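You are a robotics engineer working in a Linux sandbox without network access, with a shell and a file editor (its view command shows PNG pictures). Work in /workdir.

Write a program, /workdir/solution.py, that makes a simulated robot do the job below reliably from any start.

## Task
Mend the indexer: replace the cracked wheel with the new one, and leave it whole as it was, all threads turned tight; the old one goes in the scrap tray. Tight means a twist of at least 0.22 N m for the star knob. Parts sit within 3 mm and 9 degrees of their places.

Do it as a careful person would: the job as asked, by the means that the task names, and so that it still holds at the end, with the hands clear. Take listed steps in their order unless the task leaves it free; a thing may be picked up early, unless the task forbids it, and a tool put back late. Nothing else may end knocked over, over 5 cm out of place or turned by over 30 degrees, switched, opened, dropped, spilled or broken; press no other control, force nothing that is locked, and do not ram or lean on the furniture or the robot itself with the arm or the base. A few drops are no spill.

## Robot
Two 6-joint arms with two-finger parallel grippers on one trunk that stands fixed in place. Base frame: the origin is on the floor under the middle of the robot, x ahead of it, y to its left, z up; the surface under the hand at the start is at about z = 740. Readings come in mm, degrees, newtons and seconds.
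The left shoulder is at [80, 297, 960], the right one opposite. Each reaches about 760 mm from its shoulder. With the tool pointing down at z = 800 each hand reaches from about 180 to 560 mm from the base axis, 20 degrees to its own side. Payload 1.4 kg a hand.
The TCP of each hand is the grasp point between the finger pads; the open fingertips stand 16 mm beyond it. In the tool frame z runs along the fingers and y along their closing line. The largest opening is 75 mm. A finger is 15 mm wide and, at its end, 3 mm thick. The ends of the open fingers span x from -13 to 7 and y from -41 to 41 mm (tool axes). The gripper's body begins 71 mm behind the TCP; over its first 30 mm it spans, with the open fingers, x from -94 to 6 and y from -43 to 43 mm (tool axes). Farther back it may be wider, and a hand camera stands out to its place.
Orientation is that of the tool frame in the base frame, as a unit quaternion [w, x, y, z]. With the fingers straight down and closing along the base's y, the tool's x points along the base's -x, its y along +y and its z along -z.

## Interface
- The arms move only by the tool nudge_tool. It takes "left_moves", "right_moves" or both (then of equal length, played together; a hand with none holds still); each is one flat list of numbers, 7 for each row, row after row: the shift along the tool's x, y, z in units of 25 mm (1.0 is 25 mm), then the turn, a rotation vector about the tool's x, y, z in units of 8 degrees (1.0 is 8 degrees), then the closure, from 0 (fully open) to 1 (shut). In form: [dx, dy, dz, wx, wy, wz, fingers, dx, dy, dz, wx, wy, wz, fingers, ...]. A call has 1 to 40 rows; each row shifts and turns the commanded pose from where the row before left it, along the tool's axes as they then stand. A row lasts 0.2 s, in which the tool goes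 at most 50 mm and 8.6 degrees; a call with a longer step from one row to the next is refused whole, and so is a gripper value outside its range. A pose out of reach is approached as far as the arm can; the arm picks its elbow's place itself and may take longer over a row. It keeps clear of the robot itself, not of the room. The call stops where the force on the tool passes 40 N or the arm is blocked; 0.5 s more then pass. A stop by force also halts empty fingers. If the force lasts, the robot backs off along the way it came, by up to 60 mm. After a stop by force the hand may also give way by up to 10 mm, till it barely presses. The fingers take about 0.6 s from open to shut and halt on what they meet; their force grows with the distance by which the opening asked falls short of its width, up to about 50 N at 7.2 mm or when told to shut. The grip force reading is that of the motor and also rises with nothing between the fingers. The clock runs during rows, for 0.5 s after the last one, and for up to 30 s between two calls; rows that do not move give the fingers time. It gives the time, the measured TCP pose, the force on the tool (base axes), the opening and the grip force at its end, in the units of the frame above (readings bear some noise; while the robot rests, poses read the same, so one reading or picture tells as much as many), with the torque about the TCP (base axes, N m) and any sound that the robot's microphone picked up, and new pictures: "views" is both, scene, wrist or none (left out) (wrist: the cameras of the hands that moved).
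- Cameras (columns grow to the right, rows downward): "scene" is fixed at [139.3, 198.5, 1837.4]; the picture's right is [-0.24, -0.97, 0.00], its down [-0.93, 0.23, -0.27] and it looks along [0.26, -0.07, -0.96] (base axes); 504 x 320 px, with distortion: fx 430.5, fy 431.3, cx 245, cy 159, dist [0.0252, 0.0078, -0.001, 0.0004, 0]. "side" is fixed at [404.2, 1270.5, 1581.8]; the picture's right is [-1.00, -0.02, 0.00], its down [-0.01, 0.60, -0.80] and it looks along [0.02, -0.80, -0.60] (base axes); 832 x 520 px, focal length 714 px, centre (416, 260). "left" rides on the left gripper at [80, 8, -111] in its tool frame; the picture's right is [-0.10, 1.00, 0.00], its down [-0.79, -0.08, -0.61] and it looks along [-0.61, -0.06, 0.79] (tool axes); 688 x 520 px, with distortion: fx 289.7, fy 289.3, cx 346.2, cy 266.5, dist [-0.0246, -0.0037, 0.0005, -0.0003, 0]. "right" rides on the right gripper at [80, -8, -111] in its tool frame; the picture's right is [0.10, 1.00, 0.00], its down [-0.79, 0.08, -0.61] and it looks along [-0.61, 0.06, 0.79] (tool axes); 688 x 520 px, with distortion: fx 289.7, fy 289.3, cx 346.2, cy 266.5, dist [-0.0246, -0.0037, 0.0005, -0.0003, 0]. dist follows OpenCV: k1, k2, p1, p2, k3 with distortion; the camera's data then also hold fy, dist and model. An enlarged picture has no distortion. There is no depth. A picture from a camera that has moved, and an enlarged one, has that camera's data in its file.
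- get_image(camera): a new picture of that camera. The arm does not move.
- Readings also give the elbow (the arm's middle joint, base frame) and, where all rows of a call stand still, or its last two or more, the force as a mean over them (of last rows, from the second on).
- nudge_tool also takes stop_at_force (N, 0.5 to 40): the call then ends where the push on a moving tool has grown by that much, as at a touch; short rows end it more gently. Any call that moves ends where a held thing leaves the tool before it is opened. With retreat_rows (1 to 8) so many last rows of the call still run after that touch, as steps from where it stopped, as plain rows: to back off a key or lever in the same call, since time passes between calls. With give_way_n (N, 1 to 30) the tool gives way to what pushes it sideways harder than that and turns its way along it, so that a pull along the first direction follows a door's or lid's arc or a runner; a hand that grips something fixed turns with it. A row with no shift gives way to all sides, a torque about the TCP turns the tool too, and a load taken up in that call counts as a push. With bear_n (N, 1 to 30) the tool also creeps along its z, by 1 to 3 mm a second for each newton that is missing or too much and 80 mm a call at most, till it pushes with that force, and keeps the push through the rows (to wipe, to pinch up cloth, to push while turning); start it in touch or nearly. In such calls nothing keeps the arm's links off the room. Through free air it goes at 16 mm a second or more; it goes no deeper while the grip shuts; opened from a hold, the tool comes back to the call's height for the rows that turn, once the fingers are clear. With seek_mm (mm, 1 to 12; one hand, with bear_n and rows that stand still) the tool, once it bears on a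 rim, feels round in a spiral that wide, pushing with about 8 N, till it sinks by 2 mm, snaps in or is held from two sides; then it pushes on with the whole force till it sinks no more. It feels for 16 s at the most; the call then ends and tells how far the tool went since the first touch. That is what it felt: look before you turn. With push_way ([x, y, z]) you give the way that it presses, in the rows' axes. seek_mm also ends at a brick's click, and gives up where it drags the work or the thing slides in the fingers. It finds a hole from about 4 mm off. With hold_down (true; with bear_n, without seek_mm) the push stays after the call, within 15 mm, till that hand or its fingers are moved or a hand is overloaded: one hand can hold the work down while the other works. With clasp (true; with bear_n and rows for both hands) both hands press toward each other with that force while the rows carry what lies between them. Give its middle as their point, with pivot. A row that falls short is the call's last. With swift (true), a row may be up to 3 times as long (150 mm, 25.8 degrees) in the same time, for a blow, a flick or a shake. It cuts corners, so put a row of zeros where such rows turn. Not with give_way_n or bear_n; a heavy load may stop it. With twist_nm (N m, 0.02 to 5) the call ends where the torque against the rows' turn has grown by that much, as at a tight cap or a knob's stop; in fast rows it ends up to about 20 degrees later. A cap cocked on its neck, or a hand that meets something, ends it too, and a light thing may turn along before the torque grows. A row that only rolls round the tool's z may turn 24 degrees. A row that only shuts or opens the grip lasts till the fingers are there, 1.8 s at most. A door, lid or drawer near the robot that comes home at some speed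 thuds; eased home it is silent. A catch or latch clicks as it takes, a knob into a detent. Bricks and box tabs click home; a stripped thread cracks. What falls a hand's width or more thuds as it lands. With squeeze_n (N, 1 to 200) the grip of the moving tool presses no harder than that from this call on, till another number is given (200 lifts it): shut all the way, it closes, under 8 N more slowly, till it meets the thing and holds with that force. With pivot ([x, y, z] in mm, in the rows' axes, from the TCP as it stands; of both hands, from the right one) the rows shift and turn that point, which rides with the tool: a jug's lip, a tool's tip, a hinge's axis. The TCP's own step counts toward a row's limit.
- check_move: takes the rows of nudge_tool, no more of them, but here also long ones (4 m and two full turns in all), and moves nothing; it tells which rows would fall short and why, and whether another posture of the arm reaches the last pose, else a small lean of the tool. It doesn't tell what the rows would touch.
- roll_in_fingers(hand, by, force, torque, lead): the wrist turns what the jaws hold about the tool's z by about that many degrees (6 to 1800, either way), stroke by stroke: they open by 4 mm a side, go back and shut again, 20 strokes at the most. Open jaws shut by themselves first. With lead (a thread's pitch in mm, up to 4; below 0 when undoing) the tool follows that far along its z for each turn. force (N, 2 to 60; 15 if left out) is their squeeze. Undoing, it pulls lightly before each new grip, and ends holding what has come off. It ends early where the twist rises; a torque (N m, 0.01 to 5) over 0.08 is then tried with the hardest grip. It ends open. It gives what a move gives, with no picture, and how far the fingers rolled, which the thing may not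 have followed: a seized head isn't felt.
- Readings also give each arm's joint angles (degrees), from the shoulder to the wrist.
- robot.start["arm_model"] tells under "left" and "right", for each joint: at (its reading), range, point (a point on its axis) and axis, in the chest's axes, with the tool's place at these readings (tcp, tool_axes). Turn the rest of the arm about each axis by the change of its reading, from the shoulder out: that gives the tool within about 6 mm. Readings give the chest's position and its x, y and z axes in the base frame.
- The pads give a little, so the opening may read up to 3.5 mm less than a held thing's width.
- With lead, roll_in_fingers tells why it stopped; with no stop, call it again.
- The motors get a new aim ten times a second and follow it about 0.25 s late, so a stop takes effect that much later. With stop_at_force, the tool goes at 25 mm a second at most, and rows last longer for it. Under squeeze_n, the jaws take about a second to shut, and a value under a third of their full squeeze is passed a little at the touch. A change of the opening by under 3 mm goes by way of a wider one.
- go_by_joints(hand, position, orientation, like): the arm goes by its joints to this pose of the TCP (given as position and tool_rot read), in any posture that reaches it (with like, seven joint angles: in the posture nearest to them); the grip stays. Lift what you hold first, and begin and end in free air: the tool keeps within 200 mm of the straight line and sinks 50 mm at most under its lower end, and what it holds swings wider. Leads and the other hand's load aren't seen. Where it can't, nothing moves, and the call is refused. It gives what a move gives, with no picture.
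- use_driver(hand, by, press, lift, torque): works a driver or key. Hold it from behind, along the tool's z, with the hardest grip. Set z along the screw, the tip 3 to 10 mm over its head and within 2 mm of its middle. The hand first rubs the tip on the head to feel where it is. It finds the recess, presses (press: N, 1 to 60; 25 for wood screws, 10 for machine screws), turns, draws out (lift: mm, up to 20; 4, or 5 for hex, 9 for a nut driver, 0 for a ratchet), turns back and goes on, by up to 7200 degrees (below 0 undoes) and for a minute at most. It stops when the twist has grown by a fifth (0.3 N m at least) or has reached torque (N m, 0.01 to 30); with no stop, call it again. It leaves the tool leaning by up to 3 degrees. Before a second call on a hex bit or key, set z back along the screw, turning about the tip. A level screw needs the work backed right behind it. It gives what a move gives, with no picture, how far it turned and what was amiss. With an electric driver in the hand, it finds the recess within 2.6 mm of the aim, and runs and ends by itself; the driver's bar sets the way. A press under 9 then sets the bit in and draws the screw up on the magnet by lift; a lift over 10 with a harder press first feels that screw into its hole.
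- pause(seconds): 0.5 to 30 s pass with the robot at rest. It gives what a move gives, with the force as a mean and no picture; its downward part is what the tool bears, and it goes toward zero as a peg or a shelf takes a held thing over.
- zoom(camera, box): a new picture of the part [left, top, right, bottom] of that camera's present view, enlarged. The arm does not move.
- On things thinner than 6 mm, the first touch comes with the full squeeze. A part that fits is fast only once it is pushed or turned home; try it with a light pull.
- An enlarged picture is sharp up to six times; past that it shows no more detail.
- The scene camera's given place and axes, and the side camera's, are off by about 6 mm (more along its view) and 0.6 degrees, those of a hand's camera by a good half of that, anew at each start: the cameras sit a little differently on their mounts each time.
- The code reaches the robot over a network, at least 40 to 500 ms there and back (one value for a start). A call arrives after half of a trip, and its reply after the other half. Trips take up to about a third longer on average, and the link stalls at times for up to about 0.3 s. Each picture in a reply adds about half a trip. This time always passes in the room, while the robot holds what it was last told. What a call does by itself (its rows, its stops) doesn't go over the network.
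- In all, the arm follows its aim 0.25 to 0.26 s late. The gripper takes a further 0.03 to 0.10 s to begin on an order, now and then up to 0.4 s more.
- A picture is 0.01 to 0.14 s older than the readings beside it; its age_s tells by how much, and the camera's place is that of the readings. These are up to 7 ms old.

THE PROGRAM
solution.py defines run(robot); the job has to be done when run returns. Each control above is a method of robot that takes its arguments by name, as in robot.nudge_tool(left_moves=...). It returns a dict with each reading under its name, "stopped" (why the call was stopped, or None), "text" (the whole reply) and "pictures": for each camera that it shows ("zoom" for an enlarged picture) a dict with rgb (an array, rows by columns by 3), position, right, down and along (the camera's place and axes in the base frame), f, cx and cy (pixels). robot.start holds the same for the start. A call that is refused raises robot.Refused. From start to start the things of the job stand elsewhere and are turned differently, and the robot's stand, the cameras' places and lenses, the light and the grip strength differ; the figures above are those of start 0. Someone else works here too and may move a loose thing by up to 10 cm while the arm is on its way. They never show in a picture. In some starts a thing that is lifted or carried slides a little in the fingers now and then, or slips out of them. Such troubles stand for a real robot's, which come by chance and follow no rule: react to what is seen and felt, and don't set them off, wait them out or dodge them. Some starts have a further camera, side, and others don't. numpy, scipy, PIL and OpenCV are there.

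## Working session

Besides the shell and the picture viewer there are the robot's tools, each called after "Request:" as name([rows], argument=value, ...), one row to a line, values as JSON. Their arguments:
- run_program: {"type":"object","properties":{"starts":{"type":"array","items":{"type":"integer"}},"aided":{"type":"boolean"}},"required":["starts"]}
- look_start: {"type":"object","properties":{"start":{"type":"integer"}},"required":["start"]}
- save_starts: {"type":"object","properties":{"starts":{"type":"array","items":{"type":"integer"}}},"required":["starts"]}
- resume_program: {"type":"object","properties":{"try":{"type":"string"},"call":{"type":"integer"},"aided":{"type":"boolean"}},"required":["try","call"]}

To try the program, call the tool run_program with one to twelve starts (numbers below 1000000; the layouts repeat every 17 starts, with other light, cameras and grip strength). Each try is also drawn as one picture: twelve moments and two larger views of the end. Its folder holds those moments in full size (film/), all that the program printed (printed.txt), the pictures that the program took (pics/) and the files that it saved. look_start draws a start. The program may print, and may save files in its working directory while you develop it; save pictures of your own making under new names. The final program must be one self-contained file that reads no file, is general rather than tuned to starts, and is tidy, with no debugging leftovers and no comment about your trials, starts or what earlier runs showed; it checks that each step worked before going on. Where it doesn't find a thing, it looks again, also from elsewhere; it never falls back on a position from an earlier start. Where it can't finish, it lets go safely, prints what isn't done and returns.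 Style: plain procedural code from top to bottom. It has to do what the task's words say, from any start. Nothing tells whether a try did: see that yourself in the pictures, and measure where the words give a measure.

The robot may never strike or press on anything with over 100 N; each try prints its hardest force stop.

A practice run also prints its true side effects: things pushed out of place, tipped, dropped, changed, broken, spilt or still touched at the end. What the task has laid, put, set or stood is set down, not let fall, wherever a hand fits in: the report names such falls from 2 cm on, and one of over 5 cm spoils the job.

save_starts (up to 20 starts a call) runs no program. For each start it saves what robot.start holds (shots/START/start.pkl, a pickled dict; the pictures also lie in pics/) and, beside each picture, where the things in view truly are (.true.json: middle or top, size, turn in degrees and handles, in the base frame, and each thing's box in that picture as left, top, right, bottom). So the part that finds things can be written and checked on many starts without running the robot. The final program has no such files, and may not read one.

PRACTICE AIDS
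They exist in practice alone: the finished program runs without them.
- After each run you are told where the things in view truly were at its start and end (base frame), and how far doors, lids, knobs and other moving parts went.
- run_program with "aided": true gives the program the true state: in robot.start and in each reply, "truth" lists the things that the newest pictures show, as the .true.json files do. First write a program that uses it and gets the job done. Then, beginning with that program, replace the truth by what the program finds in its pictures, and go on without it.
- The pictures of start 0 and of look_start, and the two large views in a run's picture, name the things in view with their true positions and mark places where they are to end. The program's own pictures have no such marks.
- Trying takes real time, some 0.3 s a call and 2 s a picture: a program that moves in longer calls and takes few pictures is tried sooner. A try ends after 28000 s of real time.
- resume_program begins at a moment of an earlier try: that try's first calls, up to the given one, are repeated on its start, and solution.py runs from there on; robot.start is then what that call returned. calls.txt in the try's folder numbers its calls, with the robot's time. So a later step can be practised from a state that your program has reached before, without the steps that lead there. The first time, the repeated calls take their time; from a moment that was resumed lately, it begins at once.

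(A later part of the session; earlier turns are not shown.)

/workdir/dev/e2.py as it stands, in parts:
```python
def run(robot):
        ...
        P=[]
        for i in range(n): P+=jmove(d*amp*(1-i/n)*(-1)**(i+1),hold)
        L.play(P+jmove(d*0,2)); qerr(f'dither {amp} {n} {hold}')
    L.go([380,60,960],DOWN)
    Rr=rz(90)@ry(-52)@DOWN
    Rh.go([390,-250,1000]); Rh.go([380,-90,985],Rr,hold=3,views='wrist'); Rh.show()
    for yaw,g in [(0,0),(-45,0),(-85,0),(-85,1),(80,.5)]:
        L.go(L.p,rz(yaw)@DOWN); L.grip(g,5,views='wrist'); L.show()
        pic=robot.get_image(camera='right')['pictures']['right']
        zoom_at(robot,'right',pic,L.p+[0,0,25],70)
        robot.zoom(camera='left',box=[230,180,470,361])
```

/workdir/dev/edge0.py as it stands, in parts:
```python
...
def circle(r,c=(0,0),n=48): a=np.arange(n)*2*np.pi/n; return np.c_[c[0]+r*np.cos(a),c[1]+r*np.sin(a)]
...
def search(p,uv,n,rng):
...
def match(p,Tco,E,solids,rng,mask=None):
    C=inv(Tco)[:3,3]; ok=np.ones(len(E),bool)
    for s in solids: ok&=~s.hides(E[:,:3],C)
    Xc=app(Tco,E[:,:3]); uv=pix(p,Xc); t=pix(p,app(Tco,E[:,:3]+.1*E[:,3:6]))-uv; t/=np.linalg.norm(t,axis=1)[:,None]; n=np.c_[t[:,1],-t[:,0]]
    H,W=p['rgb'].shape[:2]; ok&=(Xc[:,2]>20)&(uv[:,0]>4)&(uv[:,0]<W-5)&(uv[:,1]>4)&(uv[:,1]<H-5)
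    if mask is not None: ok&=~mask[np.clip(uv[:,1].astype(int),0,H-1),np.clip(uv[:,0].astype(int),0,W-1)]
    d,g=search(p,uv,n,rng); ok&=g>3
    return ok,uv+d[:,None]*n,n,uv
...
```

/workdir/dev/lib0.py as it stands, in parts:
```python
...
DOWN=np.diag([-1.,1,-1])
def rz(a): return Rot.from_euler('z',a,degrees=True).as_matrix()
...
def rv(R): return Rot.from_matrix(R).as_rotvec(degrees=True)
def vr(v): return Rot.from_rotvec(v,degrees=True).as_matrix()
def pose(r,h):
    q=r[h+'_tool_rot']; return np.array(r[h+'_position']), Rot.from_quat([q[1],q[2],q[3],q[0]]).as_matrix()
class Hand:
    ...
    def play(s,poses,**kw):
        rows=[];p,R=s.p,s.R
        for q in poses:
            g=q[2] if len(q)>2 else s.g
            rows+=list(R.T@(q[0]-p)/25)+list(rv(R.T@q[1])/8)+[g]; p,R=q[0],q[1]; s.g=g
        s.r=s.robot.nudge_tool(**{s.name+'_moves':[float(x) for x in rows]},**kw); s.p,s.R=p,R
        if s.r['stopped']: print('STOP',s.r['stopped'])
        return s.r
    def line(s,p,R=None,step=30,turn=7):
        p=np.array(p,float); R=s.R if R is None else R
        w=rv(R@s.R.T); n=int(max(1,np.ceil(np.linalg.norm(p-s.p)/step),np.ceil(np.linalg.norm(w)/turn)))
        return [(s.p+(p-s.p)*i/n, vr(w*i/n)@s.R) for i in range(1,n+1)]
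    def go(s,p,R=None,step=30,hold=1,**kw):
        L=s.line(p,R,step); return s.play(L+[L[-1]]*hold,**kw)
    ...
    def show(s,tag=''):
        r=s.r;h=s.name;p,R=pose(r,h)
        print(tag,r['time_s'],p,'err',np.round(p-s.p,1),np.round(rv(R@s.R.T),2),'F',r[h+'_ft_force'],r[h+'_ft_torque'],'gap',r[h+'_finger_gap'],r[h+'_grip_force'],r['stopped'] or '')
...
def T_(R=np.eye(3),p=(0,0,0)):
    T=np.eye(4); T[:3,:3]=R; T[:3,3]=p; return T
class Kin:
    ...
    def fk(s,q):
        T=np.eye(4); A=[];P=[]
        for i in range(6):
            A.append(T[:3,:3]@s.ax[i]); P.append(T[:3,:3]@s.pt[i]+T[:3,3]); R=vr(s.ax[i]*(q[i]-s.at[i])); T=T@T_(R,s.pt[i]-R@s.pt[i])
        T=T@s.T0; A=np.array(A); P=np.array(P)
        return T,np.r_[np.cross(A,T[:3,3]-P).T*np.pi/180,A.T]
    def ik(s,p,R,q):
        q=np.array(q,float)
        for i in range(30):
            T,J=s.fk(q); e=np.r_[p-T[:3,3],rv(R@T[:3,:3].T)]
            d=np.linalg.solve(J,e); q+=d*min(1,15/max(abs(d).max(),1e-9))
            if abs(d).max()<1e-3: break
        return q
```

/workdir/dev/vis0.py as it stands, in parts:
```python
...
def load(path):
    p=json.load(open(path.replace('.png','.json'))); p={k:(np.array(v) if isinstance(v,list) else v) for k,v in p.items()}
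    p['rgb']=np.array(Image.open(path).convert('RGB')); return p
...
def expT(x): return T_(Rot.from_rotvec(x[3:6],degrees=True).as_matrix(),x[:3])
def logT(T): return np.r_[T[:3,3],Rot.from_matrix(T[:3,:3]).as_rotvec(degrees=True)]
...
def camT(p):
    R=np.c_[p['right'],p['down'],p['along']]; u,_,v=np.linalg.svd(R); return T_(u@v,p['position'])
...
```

Request:
run_program(starts=[0,5,13], aided=true)

```text
start 0: the program ran to its end; ended at 116 s after 118 calls; force stops 0; side effects: none; picture: runs/006_start0/film.png
truly, at the start (base frame, mm): indexer base middle [424.0, 162.0, 806.0], turned -104.0 degrees; new wheel middle [401.0, 530.0, 753.0], turned -135.0 degrees; pocket wheel middle [424.0, 162.0, 830.0], turned -104.0 degrees; timing cam middle [424.0, 162.0, 845.0], turned -104.0 degrees; clamp washer middle [424.0, 162.0, 854.0], turned -104.0 degrees; star knob middle [424.0, 162.0, 867.0], turned -104.0 degrees; cracked wheel middle [424.0, 162.0, 799.0], turned -104.0 degrees; scrap tray top [449.0, -80.0, 744.0], turned -88.0 degrees; scrap tray middle [449.0, -80.0, 754.0], turned -88.0 degrees; spares tray middle [426.0, 502.0, 745.0], turned -100.0 degrees
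truly, at the end (base frame, mm): indexer base middle [424.0, 162.0, 806.0], turned -104.0 degrees; new wheel middle [401.0, 530.0, 753.0], turned -135.0 degrees; pocket wheel middle [424.0, 162.0, 830.0], turned -104.0 degrees; timing cam middle [424.0, 162.0, 845.0], turned -104.0 degrees; clamp washer middle [424.0, 162.0, 854.0], turned -104.0 degrees; star knob middle [424.0, 162.0, 867.0], turned -104.0 degrees; cracked wheel middle [424.0, 162.0, 799.0], turned -104.0 degrees; scrap tray top [449.0, -80.0, 744.0], turned -88.0 degrees; scrap tray middle [449.0, -80.0, 754.0], turned -88.0 degrees; indexer leaflet middle [717.0, 188.0, 873.0], turned -108.0 degrees; spares tray middle [426.0, 502.0, 745.0], turned -100.0 degrees

start 5: the program ran to its end; ended at 97 s after 118 calls; force stops 0; side effects: none; picture: runs/006_start5/film.png
truly, at the start (base frame, mm): indexer base middle [336.0, 207.0, 806.0], turned -62.0 degrees; new wheel middle [418.0, 411.0, 753.0], turned -136.0 degrees; pocket wheel middle [336.0, 207.0, 830.0], turned -62.0 degrees; timing cam middle [336.0, 207.0, 845.0], turned -62.0 degrees; clamp washer middle [336.0, 207.0, 854.0], turned -62.0 degrees; star knob middle [336.0, 207.0, 867.0], turned -62.0 degrees; cracked wheel middle [336.0, 207.0, 799.0], turned -62.0 degrees; scrap tray top [396.0, -123.0, 744.0], turned -57.0 degrees; scrap tray middle [396.0, -123.0, 754.0], turned -57.0 degrees; spares tray middle [407.0, 429.0, 745.0], turned -92.0 degrees
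truly, at the end (base frame, mm): indexer base middle [336.0, 207.0, 806.0], turned -62.0 degrees; new wheel middle [418.0, 411.0, 753.0], turned -136.0 degrees; pocket wheel middle [336.0, 207.0, 830.0], turned -62.0 degrees; timing cam middle [336.0, 207.0, 845.0], turned -62.0 degrees; clamp washer middle [336.0, 207.0, 854.0], turned -62.0 degrees; star knob middle [336.0, 207.0, 867.0], turned -62.0 degrees; cracked wheel middle [336.0, 207.0, 799.0], turned -62.0 degrees; scrap tray top [396.0, -123.0, 744.0], turned -57.0 degrees; scrap tray middle [396.0, -123.0, 754.0], turned -57.0 degrees; spares tray middle [407.0, 429.0, 745.0], turned -92.0 degrees; indexer leaflet middle [759.0, 265.0, 873.0], turned -99.0 degrees

start 13: the program ran to its end; ended at 124 s after 118 calls; force stops 0; side effects: none; picture: runs/006_start13/film.png
truly, at the start (base frame, mm): indexer base middle [358.0, 26.0, 806.0], turned -141.0 degrees; new wheel middle [351.0, 265.0, 753.0], turned 15.0 degrees; pocket wheel middle [358.0, 26.0, 830.0], turned -141.0 degrees; timing cam middle [358.0, 26.0, 845.0], turned -141.0 degrees; clamp washer middle [358.0, 26.0, 854.0], turned -141.0 degrees; star knob middle [358.0, 26.0, 867.0], turned -141.0 degrees; cracked wheel middle [358.0, 26.0, 799.0], turned -141.0 degrees; scrap tray top [406.0, -250.0, 744.0], turned -79.0 degrees; scrap tray middle [406.0, -250.0, 754.0], turned -79.0 degrees; spares tray middle [384.0, 263.0, 745.0], turned -78.0 degrees; indexer leaflet middle [664.0, -6.0, 873.0], turned -88.0 degrees
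truly, at the end (base frame, mm): indexer base middle [358.0, 26.0, 806.0], turned -141.0 degrees; new wheel middle [351.0, 265.0, 753.0], turned 15.0 degrees; pocket wheel middle [358.0, 26.0, 830.0], turned -141.0 degrees; timing cam middle [358.0, 26.0, 845.0], turned -141.0 degrees; clamp washer middle [358.0, 26.0, 854.0], turned -141.0 degrees; star knob middle [358.0, 26.0, 867.0], turned -141.0 degrees; cracked wheel middle [358.0, 26.0, 799.0], turned -141.0 degrees; scrap tray top [406.0, -250.0, 744.0], turned -79.0 degrees; spares tray middle [384.0, 263.0, 745.0], turned -78.0 degrees; scrap tray middle [406.0, -250.0, 754.0], turned -79.0 degrees; indexer leaflet middle [664.0, -6.0, 873.0], turned -88.0 degrees
```

```bash
ls /workdir/runs
```

```text
002_start16
003_start2
004_start0
005_start0
006_start0
006_start13
006_start5
```

```bash
cd /workdir; stat -c '%y %n' runs/006*/log.npy; cat > dev/plot.py <<'E'
import numpy as np, cv2
def panel(series,w=460,h=200,title=''):
    im=np.full((h,w,3),255,np.uint8); xs=np.concatenate([s[0] for s in series]); ys=np.concatenate([s[1] for s in series])
    x0,x1,y0,y1=xs.min(),xs.max(),ys.min(),ys.max(); f=lambda x,y:np.c_[5+(x-x0)/(x1-x0+1e-9)*(w-10),h-5-(y-y0)/(y1-y0+1e-9)*(h-10)].astype(np.int32)
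    if y0<0<y1: cv2.polylines(im,[f(np.array([x0,x1]),np.zeros(2))],0,(200,200,200))
    for s,c in zip(series,[(0,0,220),(220,0,0),(0,150,0),(0,0,0),(200,0,200),(0,160,160)]*3):
        P=f(np.array(s[0]),np.array(s[1])); cv2.polylines(im,[P],0,c,1,cv2.LINE_AA)
        for q in P: cv2.circle(im,tuple(int(t) for t in q),1,c,-1)
    cv2.putText(im,f'{title} [{y0:.2f},{y1:.2f}]',(5,12),0,.42,(0,0,0)); cv2.rectangle(im,(0,0),(w-1,h-1),(0,0,0)); return im
def save(P,cols,path): cv2.imwrite(path,np.vstack([np.hstack(P[i:i+cols]) for i in range(0,len(P),cols)]))
E
cat > /tmp/a.py <<'E'
import sys; sys.path.insert(0,'dev'); from plot import *
P=[]
Ls=[np.load(f'runs/006_start{s}/log.npy') for s in (0,5,13)]
for j in range(6):
    for L in Ls:
        t=np.arange(len(L)); P.append(panel([(t,L[:,1+j]),(t,L[:,13+j])],h=160,title=f'J{j}'))
save(P,3,'pics/m1.png')
E
python3 /tmp/a.py
```

```text
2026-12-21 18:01:39.692912250 +0000 runs/006_start0/log.npy
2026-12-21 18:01:44.707118286 +0000 runs/006_start13/log.npy
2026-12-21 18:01:30.324305497 +0000 runs/006_start5/log.npy
```

View /workdir/pics/m1.png

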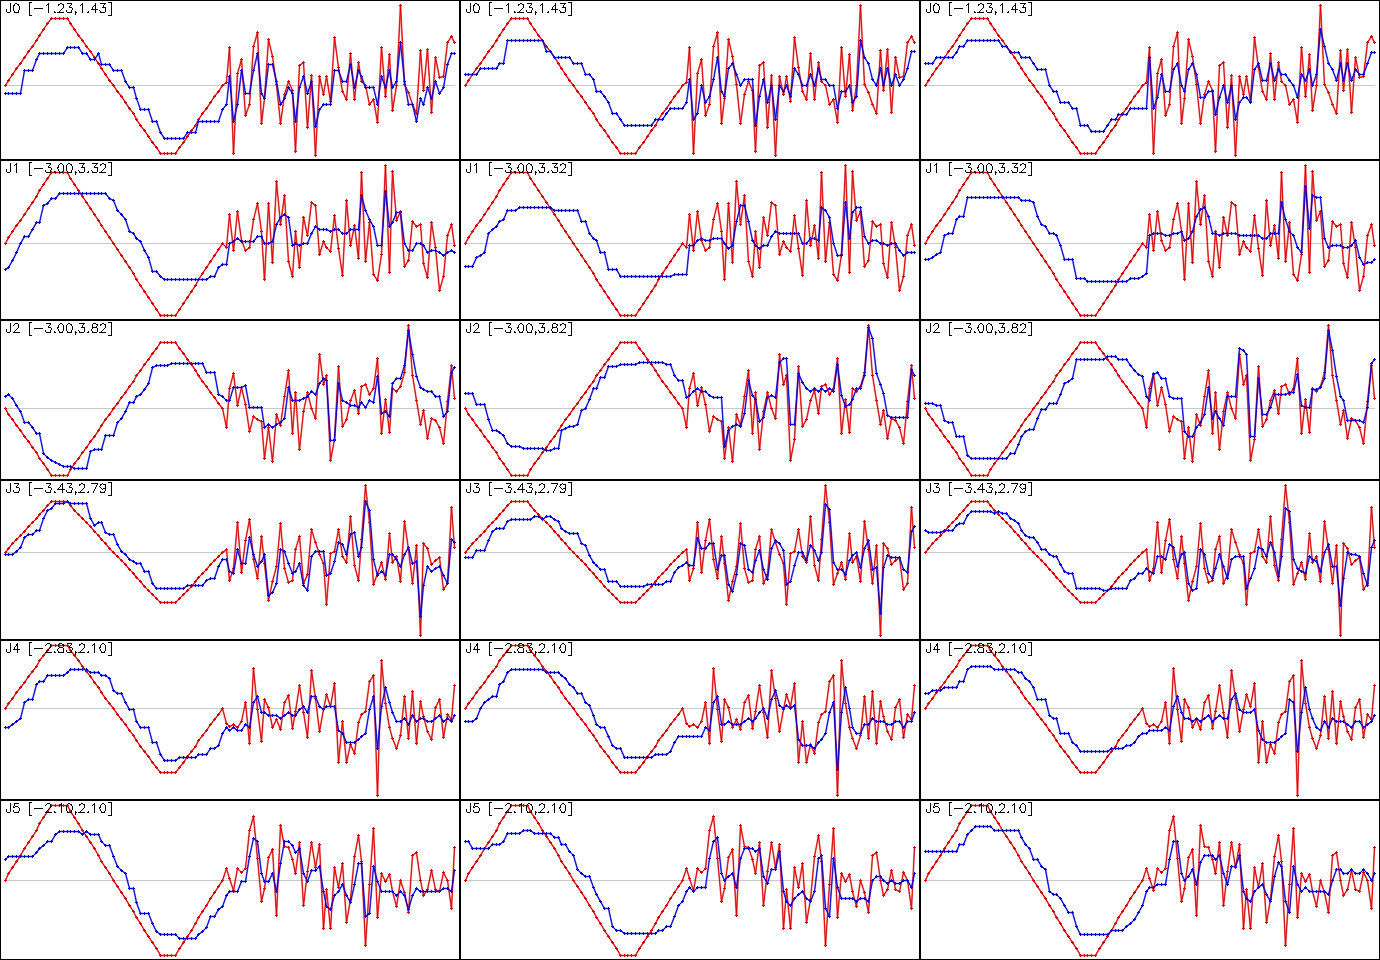

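```bash
cd /workdir; cat > /tmp/a.py <<'E'
import sys,glob; sys.path.insert(0,'dev'); from vis0 import *
ims=[]
for s in range(17):
    d=pickle.load(open(f'shots/{s}/start.pkl','rb'))
    p=d['pictures']['side']; res=.27
    xs=np.arange(900,0,-1/res); ys=np.arange(800,-500,-1/res)
    X=np.stack([np.repeat(xs[:,None],len(ys),1),np.repeat(ys[None],len(xs),0),np.full((len(xs),len(ys)),740)],-1)
    out=[]
    for c in ('side','scene','left','right'):
        p=d['pictures'][c]; Xc=app(inv(camT(p)),X); uv=pix(p,Xc).astype(np.float32); uv[Xc[...,2]<.5*np.linalg.norm(Xc,axis=-1)]=-5
        out.append(cv2.remap(p['rgb'],uv[...,0],uv[...,1],cv2.INTER_LINEAR))
    im=out[0].copy()
    def blue(a): a=a.astype(int); return a[...,2]-a[...,0]>5
    for o in out[1:]: m=(im.max(-1)==0)|(~blue(im)&blue(o)&(o[...,1]>o[...,0])); im[m]=o[m]
    f=lambda x,y:(int((800-y)*res),int((900-x)*res))
    for y in (300,-300): cv2.circle(im,f(60,y),int(500*res),(255,255,0),1)
    for x in range(100,900,100): cv2.line(im,f(x,800),f(x,780),(255,255,255),1)
    cv2.putText(im,str(s),(3,15),0,.5,(255,255,0)); ims.append(im)
ims+=[ims[0]*0]*3
Image.fromarray(np.vstack([np.hstack(ims[i:i+4]) for i in range(0,20,4)])).save('pics/m1.png')
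E
python3 /tmp/a.py
```

```text
(no output)
```

View /workdir/pics/m1.png

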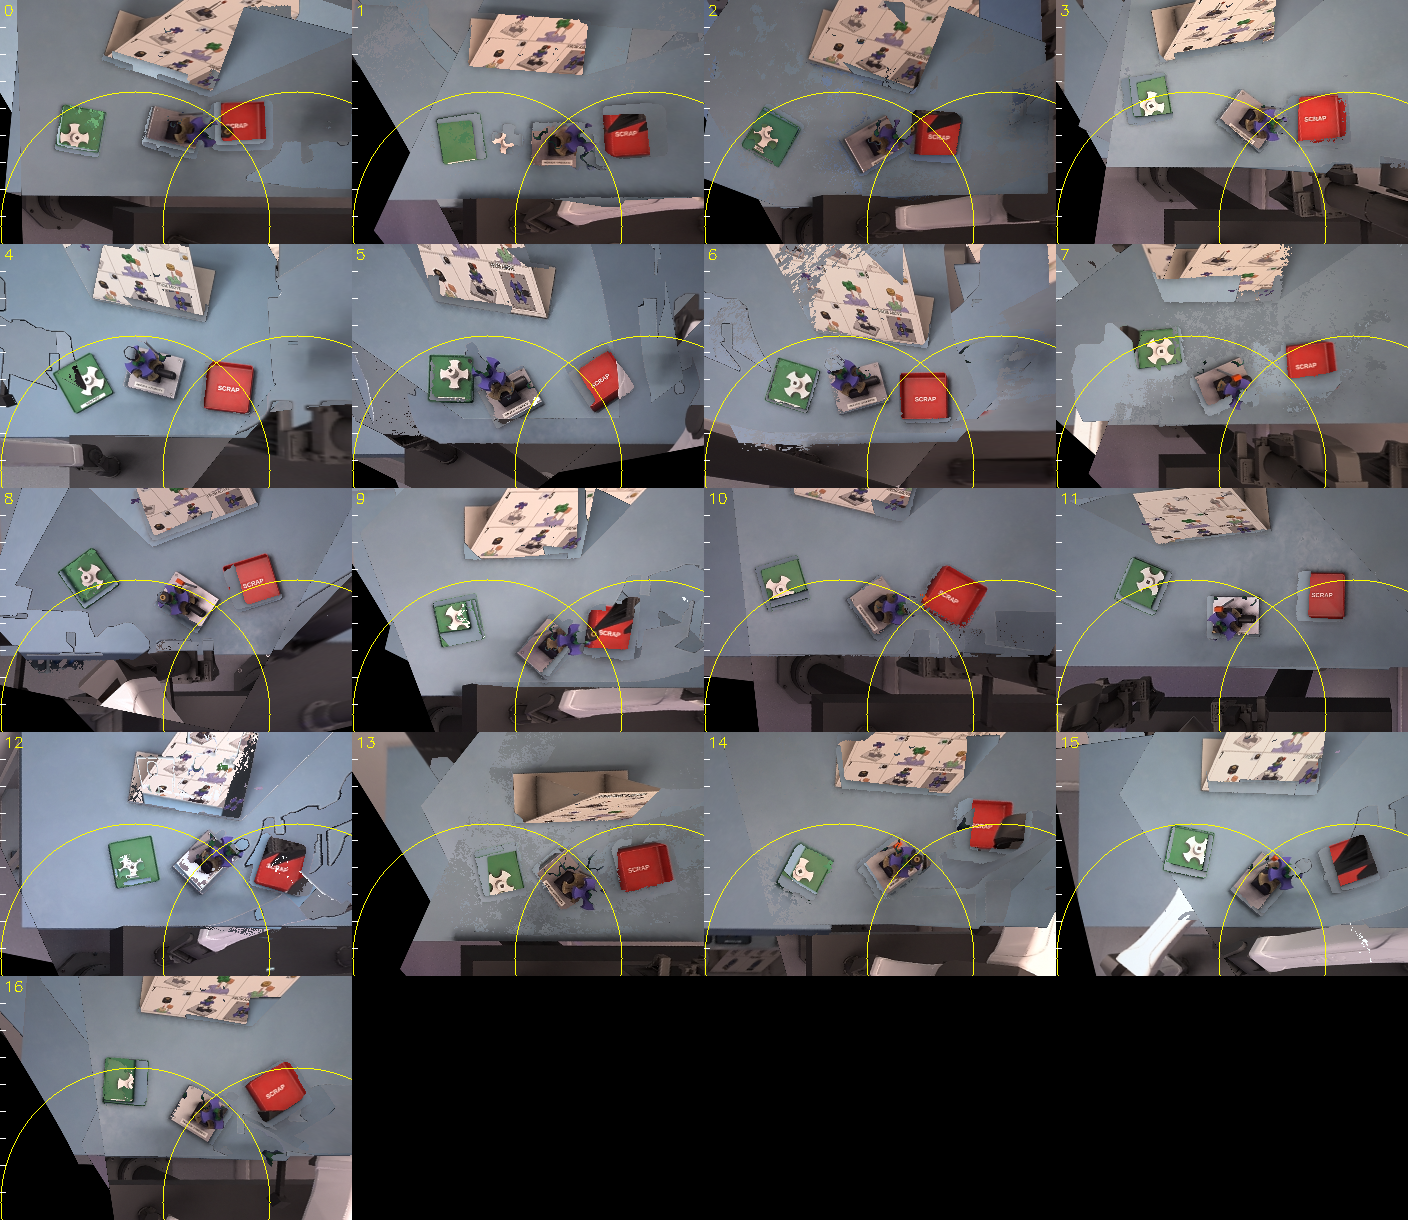

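```bash
cd /workdir; cat > /tmp/a.py <<'E'
import sys,glob; sys.path.insert(0,'dev'); from vis0 import *
from lib0 import pose
d=pickle.load(open('shots/0/start.pkl','rb'))
Ms={}
for h in ('left','right'):
    M=[]
    for s in range(17):
        d=pickle.load(open(f'shots/{s}/start.pkl','rb')); p,R=pose(d,h); M.append(logT(inv(T_(R,p))@camT(d['pictures'][h])))
        pp=d['pictures'][h]
        if s<4: print(h,pp['f'],pp['cx'],pp['cy'],pp['fy'],pp['dist'],pp['rgb'].shape)
    print(h,np.mean(M,0).round(2),np.std(M,0).round(2)); Ms[h]=expT(np.mean(M,0))
ims=[]
for n,g in (('046',75),('069',38.1),('063',0)):
    p=load(f'runs/005_start0/pics/{n}_zoom.png'); 
    # rectify on the plane x=6.5 of the tool
    res=7; ys=np.arange(-5,62,1/res); zs=np.arange(30,-45,-1/res)
    X=np.stack([np.full((len(zs),len(ys)),6.5),np.repeat(ys[None],len(zs),0),np.repeat(zs[:,None],len(ys),1)],-1)
    uv=pix(p,app(inv(Ms['left']),X)).astype(np.float32); im=cv2.remap(p['rgb'],uv[...,0],uv[...,1],cv2.INTER_LINEAR); im=(255*(im/255.)**.6).astype(np.uint8)
    for z in range(-40,30,10): cv2.line(im,(0,int((30-z)*res)),(999,int((30-z)*res)),(255,0,0) if z==0 else (0,200,200),1)
    for y in (g/2,g/2+10): cv2.line(im,(int((y+5)*res),0),(int((y+5)*res),999),(0,200,200),1)
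    ims.append(im)
Image.fromarray(np.hstack(ims)).save('pics/m1.png')
E
python3 /tmp/a.py
```

```text
left 289.7 346.2 266.5 289.3 [-0.0246 -0.0037  0.0005 -0.0003  0.    ] (520, 688, 3)
left 289.7 346.2 266.5 289.3 [-0.0246 -0.0037  0.0005 -0.0003  0.    ] (520, 688, 3)
left 289.7 346.2 266.5 289.3 [-0.0246 -0.0037  0.0005 -0.0003  0.    ] (520, 688, 3)
left 289.7 346.2 266.5 289.3 [-0.0246 -0.0037  0.0005 -0.0003  0.    ] (520, 688, 3)
left [  80.22    8.29 -109.99  -28.45  -31.39   91.75] [0.85 0.87 0.3  0.08 0.1  0.08]
right 289.7 346.2 266.5 289.3 [-0.0246 -0.0037  0.0005 -0.0003  0.    ] (520, 688, 3)
right 289.7 346.2 266.5 289.3 [-0.0246 -0.0037  0.0005 -0.0003  0.    ] (520, 688, 3)
right 289.7 346.2 266.5 289.3 [-0.0246 -0.0037  0.0005 -0.0003  0.    ] (520, 688, 3)
right 289.7 346.2 266.5 289.3 [-0.0246 -0.0037  0.0005 -0.0003  0.    ] (520, 688, 3)
right [  80.34   -7.99 -111.22  -30.55  -27.74   81.09] [0.38 0.27 0.18 0.08 0.08 0.09]
```

View /workdir/pics/m1.png

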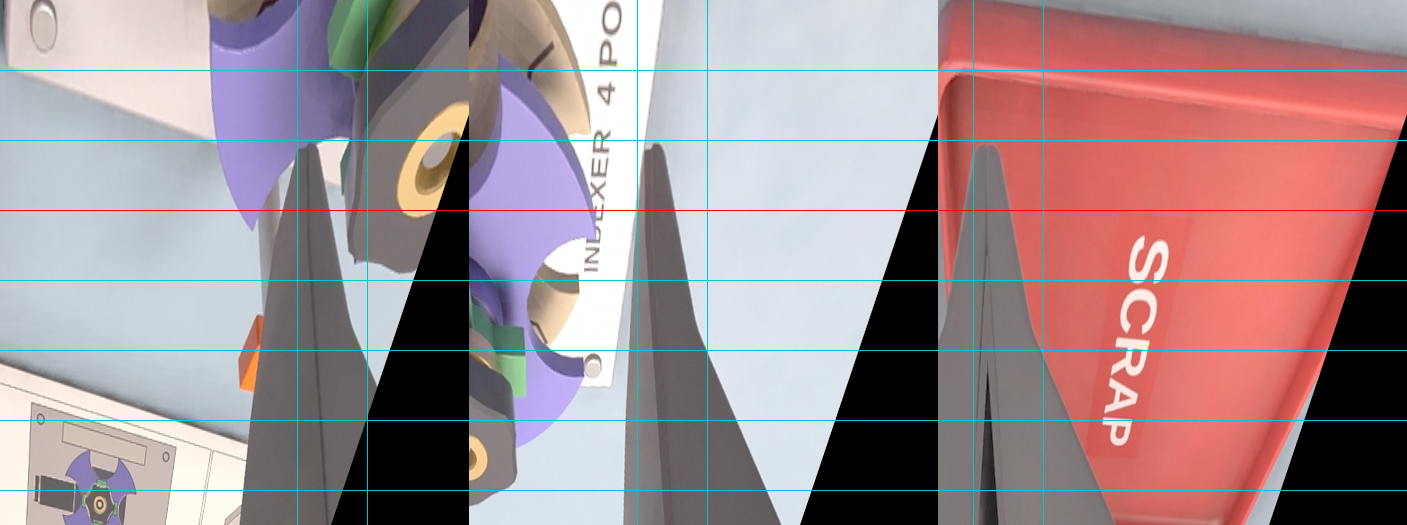

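```bash
cd /workdir; cat > dev/fing1.py <<'E'
import sys,glob; sys.path.insert(0,'dev'); from edge0 import *
from lib0 import pose
def seg(a,b,n):
    a=np.array(a,float); b=np.array(b,float); P=a+(b-a)*((np.arange(n)+.5)/n)[:,None]; return np.c_[P,np.tile((b-a)/np.linalg.norm(b-a),(n,1))]
def fingers(gap,v):
    E=[]
    for s in (1,-1):
        y=gap/2
        E+=[seg([6.5,s*(y+v[0]),7],[6.5,s*(y+v[1]),-15],10),seg([6.5,s*(y+v[2]),-20],[6.5,s*(y+v[3]),-40],8),seg([6.5,s*(y+.2),v[4]],[6.5,s*(y+1.2),v[4]],3),
            seg([v[5],s*y,6],[v[6],s*y,-20],10)]
    return np.vstack(E)
v=[2.3,6.3,7.8,16,9.3,-6,-28]
data=[]
for h in ('left','right'):
    for s in range(17):
        d=pickle.load(open(f'shots/{s}/start.pkl','rb')); p,R=pose(d,h); pic=d['pictures'][h]; Tc=inv(camT(pic))@T_(R,p)
        Tc=inv(expT([80.3,8.1,-111,-28.45,-31.39,91.75] if h=='left' else [80.3,-8,-111.2,-30.55,-27.74,81.09]))
        data.append([h,s,pic,Tc,np.zeros(3),d[h+'_finger_gap']])
for D in data:
    h,s,pic,Tc,t,gap=D; E=fingers(gap,v); best=[]
    for dy in range(-8,9,2):
        for dz in range(-10,14,2):
            ok,hit,n,uv=match(pic,Tc@T_(p=[0,dy,dz]),E,[],3); best.append((search(pic,uv,n,2)[1].clip(0,25).sum(),dy,dz))
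    D[4]=np.array([0,*max(best)[1:]],float)
for rng in (5,4,3,2,2):
    M=[match(pic,Tc@T_(p=t),fingers(gap,v),[],rng) for h,s,pic,Tc,t,gap in data]
    def res(x):
        w=list(x[:6]); w.insert(4,9.3)
        return np.concatenate([((pix(D[2],app(D[3]@T_(p=x[6+3*k:9+3*k]),fingers(D[5],w)[ok,:3]))-hit[ok])*n[ok]).sum(1) for k,(D,(ok,hit,n,uv)) in enumerate(zip(data,M))]+[(x[:1]-2.3)*30])
    r=least_squares(res,np.r_[np.delete(v,4),np.ravel([D[4] for D in data])],loss='cauchy',f_scale=.5,max_nfev=6); v=list(r.x[:6]); v.insert(4,9.3)
    for k,D in enumerate(data): D[4]=r.x[6+3*k:9+3*k]
print(np.round(v,2),np.median(abs(r.fun)))
t=np.array([D[4] for D in data]); print(np.c_[t[:17],t[17:]].round(1)); print(t[:17].mean(0),t[17:].mean(0),t.std(0))
E
python3 dev/fing1.py
```

```text
[  2.61   6.58   8.24  16.71   9.3  -10.6  -28.65] 0.16851020871813394
[[-2.7  1.6  3.2  2.2 -2.7 -0.9]
 [ 1.5 -0.5  2.1  0.3 -0.2  0.4]
 [ 0.6  1.4  6.5 -1.5  1.4  4.9]
 [-0.5  2.5 10.  -0.  -0.7  8.7]
 [ 1.5 -1.2  4.6 -2.9  0.6  8.2]
 [-3.3 -4.   7.5 -3.1  3.9  3.9]
 [-1.   2.5  8.7  0.7  1.2  3.8]
 [-1.3  3.1  5.8 -1.4  1.8  3.5]
 [-1.8  1.3  0.2 -1.3  0.5  6.9]
 [-1.6 -2.   7.  -0.5 -2.8  5.9]
 [ 1.1 -1.6  7.9  2.2 -2.   0.6]
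 [ 1.7 -1.8 -1.8  0.1  0.7  5.8]
 [ 8.6  1.4  5.4  2.4 -0.7  0.1]
 [ 0.9 -0.4 -0.6  1.5  1.2 -3.3]
 [-0.  -1.2  0.8  0.3 -4.5 -3.5]
 [-0.5  5.5 -1.6 -2.7  0.6  3.6]
 [ 2.2  1.7  4.8 -2.7 -1.   2.9]]
[0.32201686 0.49310953 4.147309  ] [-0.36547101 -0.16967683  3.03101555] [2.25641474 2.15282579 3.62472952]
```

```bash
cd /workdir; cat > dev/e4.py <<'E'
def run(robot):
    np.set_printoptions(precision=2,suppress=True,linewidth=200)
    L=Hand(robot,'left'); K=Kin(robot.start,'left')
    B=np.array([.3,1.15,.7,.45,.55,.6])
    def meas():
        p,R=pose(L.r,'left'); return K.ik(p,R,np.array(L.r['left_joint angles'])[K.k])
    def P(q): T=K.fk(q)[0]; return (T[:3,3],T[:3,:3])
    def err(qt):
        p,R=pose(L.r,'left'); a,b=P(qt); return np.r_[p-a,rv(R@b.T)]
    p0=np.array([400,150,940.]); R0=rz(-70)@DOWN
    L.go(p0,R0,hold=2); L.show()
    for i in range(2):
        L.r=robot.go_by_joints(hand='left',position=[400,150,960],orientation=[float(x) for x in np.roll(Rot.from_matrix(R0).as_quat(),1)],like=L.r['left_joint angles']); L.p=np.array([400,150,960.]); L.show('gbj')
    rng=np.random.default_rng(0); log=[]
    for mode in (0,1,2):
      for k in range(7):
        qt=K.ik(p0+rng.normal(size=3)*[6,6,6],vr(rng.normal(size=3)*.5)@R0,K.at); out=[]; b=np.tile(B,(2,1)); off=np.zeros(6)
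        for it in range(5):
            qm=meas(); e=qt-qm
            if mode<2:
                s=np.sign(e)*(abs(e)>np.array([.08,.15,.12,.12,.12,.25])); bb=b[(s>0).astype(int),np.arange(6)]
                qc=np.where(s!=0,qt+s*bb,qm)
                L.play([P(qc)]*2 if mode==0 else [P(qc)]*3+[P(np.where(s!=0,qt,qm))])
                e2=qt-meas(); b[(s>0).astype(int),np.arange(6)]+=np.clip(s*e2,-.4,.25)*.8
            else:
                d=np.array([1,-1,1,-1,1,1.]); d[1:4]=np.sign(np.linalg.solve(K.fk(qt)[1],[0,0,1,0,0,0])[1:4])
                qc=qt-d*B+off; L.play([P(qt+d*B*2.2)]*2+[P(qc+d*B*3.2*f) for f in (.66,.33,0,0)]); off+=(qt-meas())*(1 if it==0 else .6)
            x=err(qt); out.append(x); log.append(np.r_[mode,k,it,x,meas()-qt])
    np.save('log.npy',np.array(log))
E
cat dev/lib0.py dev/e4.py > solution.py
```

```text
(no output)
```

Request:
run_program(starts=[0,5], aided=true)

```text
start 0: the program ran to its end; ended at 171 s after 108 calls; force stops 0; side effects: none; picture: runs/007_start0/film.png
truly, at the start (base frame, mm): indexer base middle [424.0, 162.0, 806.0], turned -104.0 degrees; new wheel middle [401.0, 530.0, 753.0], turned -135.0 degrees; pocket wheel middle [424.0, 162.0, 830.0], turned -104.0 degrees; timing cam middle [424.0, 162.0, 845.0], turned -104.0 degrees; clamp washer middle [424.0, 162.0, 854.0], turned -104.0 degrees; star knob middle [424.0, 162.0, 867.0], turned -104.0 degrees; cracked wheel middle [424.0, 162.0, 799.0], turned -104.0 degrees; scrap tray top [449.0, -80.0, 744.0], turned -88.0 degrees; scrap tray middle [449.0, -80.0, 754.0], turned -88.0 degrees; spares tray middle [426.0, 502.0, 745.0], turned -100.0 degrees
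truly, at the end (base frame, mm): indexer base middle [424.0, 162.0, 806.0], turned -104.0 degrees; new wheel middle [401.0, 530.0, 753.0], turned -135.0 degrees; pocket wheel middle [424.0, 162.0, 830.0], turned -104.0 degrees; timing cam middle [424.0, 162.0, 845.0], turned -104.0 degrees; clamp washer middle [424.0, 162.0, 854.0], turned -104.0 degrees; star knob middle [424.0, 162.0, 867.0], turned -104.0 degrees; cracked wheel middle [424.0, 162.0, 799.0], turned -104.0 degrees; scrap tray top [449.0, -80.0, 744.0], turned -88.0 degrees; scrap tray middle [449.0, -80.0, 754.0], turned -88.0 degrees; indexer leaflet middle [717.0, 188.0, 873.0], turned -108.0 degrees; spares tray middle [426.0, 502.0, 745.0], turned -100.0 degrees
 3.1 [396.4 151.6 944.3] err [-3.6  1.6  4.3] [-0.54  0.23  1.03] F [-5.3, 2.5, -2.2] [-0.09, 0.02, 0.04] gap 75.0 0.1 
gbj 4.1 [401.4 148.9 961.3] err [ 1.4 -1.1  1.3] [-1.23 -0.96  0.78] F [-4.3, 3.5, -2.0] [-0.1, 0.0, 0.06] gap 75.0 0.0 
gbj 5.1 [398.  150.7 962.1] err [-2.   0.7  2.1] [-0.7  -0.21  0.78] F [-4.2, 4.3, -2.3] [-0.11, -0.02, 0.04] gap 75.0 0.1

start 5: the program ran to its end; ended at 152 s after 108 calls; force stops 0; side effects: none; picture: runs/007_start5/film.png
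truly, at the start (base frame, mm): indexer base middle [336.0, 207.0, 806.0], turned -62.0 degrees; new wheel middle [418.0, 411.0, 753.0], turned -136.0 degrees; pocket wheel middle [336.0, 207.0, 830.0], turned -62.0 degrees; timing cam middle [336.0, 207.0, 845.0], turned -62.0 degrees; clamp washer middle [336.0, 207.0, 854.0], turned -62.0 degrees; star knob middle [336.0, 207.0, 867.0], turned -62.0 degrees; cracked wheel middle [336.0, 207.0, 799.0], turned -62.0 degrees; scrap tray top [396.0, -123.0, 744.0], turned -57.0 degrees; scrap tray middle [396.0, -123.0, 754.0], turned -57.0 degrees; spares tray middle [407.0, 429.0, 745.0], turned -92.0 degrees
truly, at the end (base frame, mm): indexer base middle [336.0, 207.0, 806.0], turned -62.0 degrees; new wheel middle [418.0, 411.0, 753.0], turned -136.0 degrees; pocket wheel middle [336.0, 207.0, 830.0], turned -62.0 degrees; timing cam middle [336.0, 207.0, 845.0], turned -62.0 degrees; clamp washer middle [336.0, 207.0, 854.0], turned -62.0 degrees; star knob middle [336.0, 207.0, 867.0], turned -62.0 degrees; cracked wheel middle [336.0, 207.0, 799.0], turned -62.0 degrees; scrap tray top [396.0, -123.0, 744.0], turned -57.0 degrees; scrap tray middle [396.0, -123.0, 754.0], turned -57.0 degrees; spares tray middle [407.0, 429.0, 745.0], turned -92.0 degrees; indexer leaflet middle [759.0, 265.0, 873.0], turned -99.0 degrees
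 3.0 [395.6 149.9 942.4] err [-4.4 -0.1  2.4] [-0.41  0.01  0.94] F [-5.7, 4.1, -0.9] [0.01, 0.0, 0.03] gap 74.9 0.2 
gbj 3.9 [401.2 148.1 961.5] err [ 1.2 -1.9  1.5] [-1.17 -1.28  0.78] F [-4.4, 1.7, -1.7] [-0.05, -0.01, 0.06] gap 74.9 0.1 
gbj 4.7 [398.3 149.8 962.2] err [-1.7 -0.2  2.2] [-0.74 -0.46  0.62] F [-4.6, 2.6, -1.7] [-0.03, -0.04, 0.07] gap 74.9 0.0
```

```bash
cd /workdir; python3 - <<'E'
import numpy as np
np.set_printoptions(precision=2,suppress=True,linewidth=200)
L=np.vstack([np.load(f'runs/007_start{s}/log.npy') for s in (0,5)])
for m in range(3):
    for it in range(5):
        x=L[(L[:,0]==m)&(L[:,2]==it)]; print(m,it,np.sqrt((x[:,3:9]**2).mean(0)),np.sqrt((x[:,9:]**2).mean(0)),np.mean(np.hypot(x[:,3],x[:,4])<1).round(2))
E
```

```text
0 0 [1.44 0.74 1.26 0.18 0.31 0.2 ] [0.13 0.21 0.36 0.31 0.21 0.19] 0.29
0 1 [0.94 0.71 1.5  0.17 0.27 0.2 ] [0.11 0.17 0.27 0.21 0.12 0.13] 0.43
0 2 [0.83 0.57 1.04 0.13 0.23 0.14] [0.1  0.15 0.12 0.13 0.11 0.14] 0.57
0 3 [0.84 0.72 0.87 0.1  0.2  0.15] [0.1  0.12 0.18 0.15 0.11 0.13] 0.57
0 4 [0.58 0.64 0.85 0.1  0.15 0.14] [0.09 0.11 0.24 0.16 0.08 0.11] 0.79
1 0 [0.65 0.99 1.78 0.3  0.34 0.18] [0.15 0.38 0.43 0.31 0.27 0.24] 0.43
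1 1 [0.82 0.71 1.7  0.17 0.32 0.14] [0.08 0.27 0.23 0.16 0.12 0.13] 0.57
1 2 [0.87 0.56 1.57 0.14 0.24 0.14] [0.09 0.22 0.3  0.18 0.09 0.12] 0.64
1 3 [1.06 0.37 1.22 0.1  0.22 0.13] [0.07 0.23 0.33 0.13 0.08 0.12] 0.5
1 4 [0.83 0.6  0.9  0.09 0.15 0.11] [0.08 0.2  0.22 0.11 0.07 0.12] 0.64
2 0 [1.21 1.24 1.19 0.19 0.23 0.19] [0.2  0.36 0.48 0.27 0.14 0.2 ] 0.29
2 1 [1.11 1.1  1.21 0.22 0.25 0.18] [0.14 0.34 0.45 0.26 0.13 0.24] 0.43
2 2 [0.91 0.85 1.78 0.18 0.25 0.17] [0.15 0.36 0.38 0.26 0.11 0.13] 0.43
2 3 [0.82 0.44 1.78 0.16 0.19 0.18] [0.11 0.19 0.32 0.26 0.11 0.21] 0.71
2 4 [1.16 0.77 0.82 0.15 0.2  0.22] [0.15 0.33 0.49 0.33 0.14 0.2 ] 0.71
```

```bash
cd /workdir; cat > /tmp/a.py <<'E'
import sys,glob; sys.path.insert(0,'dev'); from vis0 import *
from lib0 import pose
np.set_printoptions(precision=2,suppress=True,linewidth=200)
T,log=pickle.load(open('runs/004_start0/log.pkl','rb'))
print(log[0][1].keys(), log[0][1]['text'][:300])
for r,z1,z2 in log:
    p,R=pose(r,'left'); print(logT(inv(T_(R,p))@camT(r['pictures']['left'])), z1['pictures']['zoom']['position']-r['pictures']['left']['position'],z2['pictures']['zoom']['position']-r['pictures']['left']['position'])
for s in range(17):
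    d=pickle.load(open(f'shots/{s}/start.pkl','rb')); p,R=pose(d,'left'); print(s,logT(inv(T_(R,p))@camT(d['pictures']['left']))[:3],d['left_joint angles'][:2],d['arm_model']['left']['point'][6],d['arm_model']['left']['tcp'])
E
python3 /tmp/a.py
```

```text
dict_keys(['stopped', 'text', '1.92 times; it has an f, cx and cy of its own', 'truth', 'pictures']) 1.92 times; it has an f, cx and cy of its own
[  79.43    6.91 -110.05  -28.41  -31.32   91.72] [0. 0. 0.] [0.1 0.  0. ]
[  80.12    6.85 -110.15  -28.42  -31.41   91.76] [0. 0. 0.] [-0.1  0.1  0. ]
[  79.41    8.08 -110.27  -28.48  -31.46   91.69] [ 0.  -0.1  0. ] [ 0.  -0.1  0. ]
[  79.47    8.62 -110.43  -28.45  -31.34   91.78] [0. 0. 0.] [0. 0. 0.]
[  80.17    8.79 -110.35  -28.5   -31.4    91.74] [0. 0. 0.] [0. 0. 0.]
[  79.41    7.52 -110.08  -28.42  -31.32   91.81] [0. 0. 0.] [0. 0. 0.]
[  79.43    7.71 -110.02  -28.43  -31.44   91.72] [0. 0. 0.] [0. 0. 0.]
[  79.79    7.31 -109.85  -28.43  -31.36   91.68] [0. 0. 0.] [ 0.   0.  -0.1]
[  79.43    8.79 -110.06  -28.35  -31.47   91.78] [ 0.1  0.  -0.1] [ 0.1  0.  -0.1]
0 [  79.53    7.04 -110.11] [8.7, 3.6] [344.3, 255.8, 179.4] [300.3, 254.2, 48.4]
1 [  80.78    8.65 -110.49] [27.2, 9.2] [338.4, 156.9, 179.1] [294.2, 156.6, 48.2]
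2 [  81.06    8.37 -109.87] [2.7, 4.5] [352.1, 286.8, 179.9] [309.0, 288.4, 48.6]
3 [  81.84    8.53 -109.64] [12.7, 8.8] [364.0, 231.4, 179.7] [320.6, 230.5, 48.6]
4 [  79.42    8.59 -110.11] [0.4, -7.0] [299.2, 298.6, 178.3] [255.6, 300.9, 47.2]
5 [  80.63    8.94 -110.36] [-18.2, 4.9] [339.2, 392.3, 179.8] [295.4, 394.0, 48.7]
6 [  79.98    8.9  -110.36] [0.4, -5.5] [302.8, 297.8, 202.4] [259.4, 296.7, 71.2]
7 [  81.04    8.83 -110.11] [-0.9, -0.3] [330.1, 304.6, 178.7] [286.7, 306.8, 47.5]
8 [  79.8     7.08 -110.44] [13.7, 10.0] [368.1, 225.0, 180.0] [325.0, 224.3, 48.8]
9 [  79.7     7.22 -109.54] [23.4, 2.6] [320.2, 187.8, 179.1] [277.1, 188.9, 47.8]
10 [  80.08    9.24 -109.73] [1.3, 8.1] [368.8, 293.0, 179.4] [325.6, 294.0, 48.1]
11 [  78.56    7.53 -109.87] [11.5, 7.2] [358.3, 238.8, 180.1] [314.9, 237.2, 48.9]
12 [  80.68    9.17 -110.28] [29.4, 12.8] [346.3, 138.2, 180.2] [302.2, 137.5, 49.2]
13 [  79.08    6.98 -109.82] [40.7, 9.9] [300.3, 93.9, 180.1] [257.4, 94.5, 48.8]
14 [  79.84    9.   -109.68] [26.3, 7.4] [333.6, 164.6, 179.9] [290.1, 164.3, 48.7]
15 [  81.53    7.31 -109.83] [39.9, 8.0] [296.1, 102.2, 180.0] [251.5, 100.9, 49.3]
16 [  80.24    9.62 -109.66] [28.0, 10.4] [341.4, 150.4, 179.7] [297.9, 150.3, 48.5]
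```

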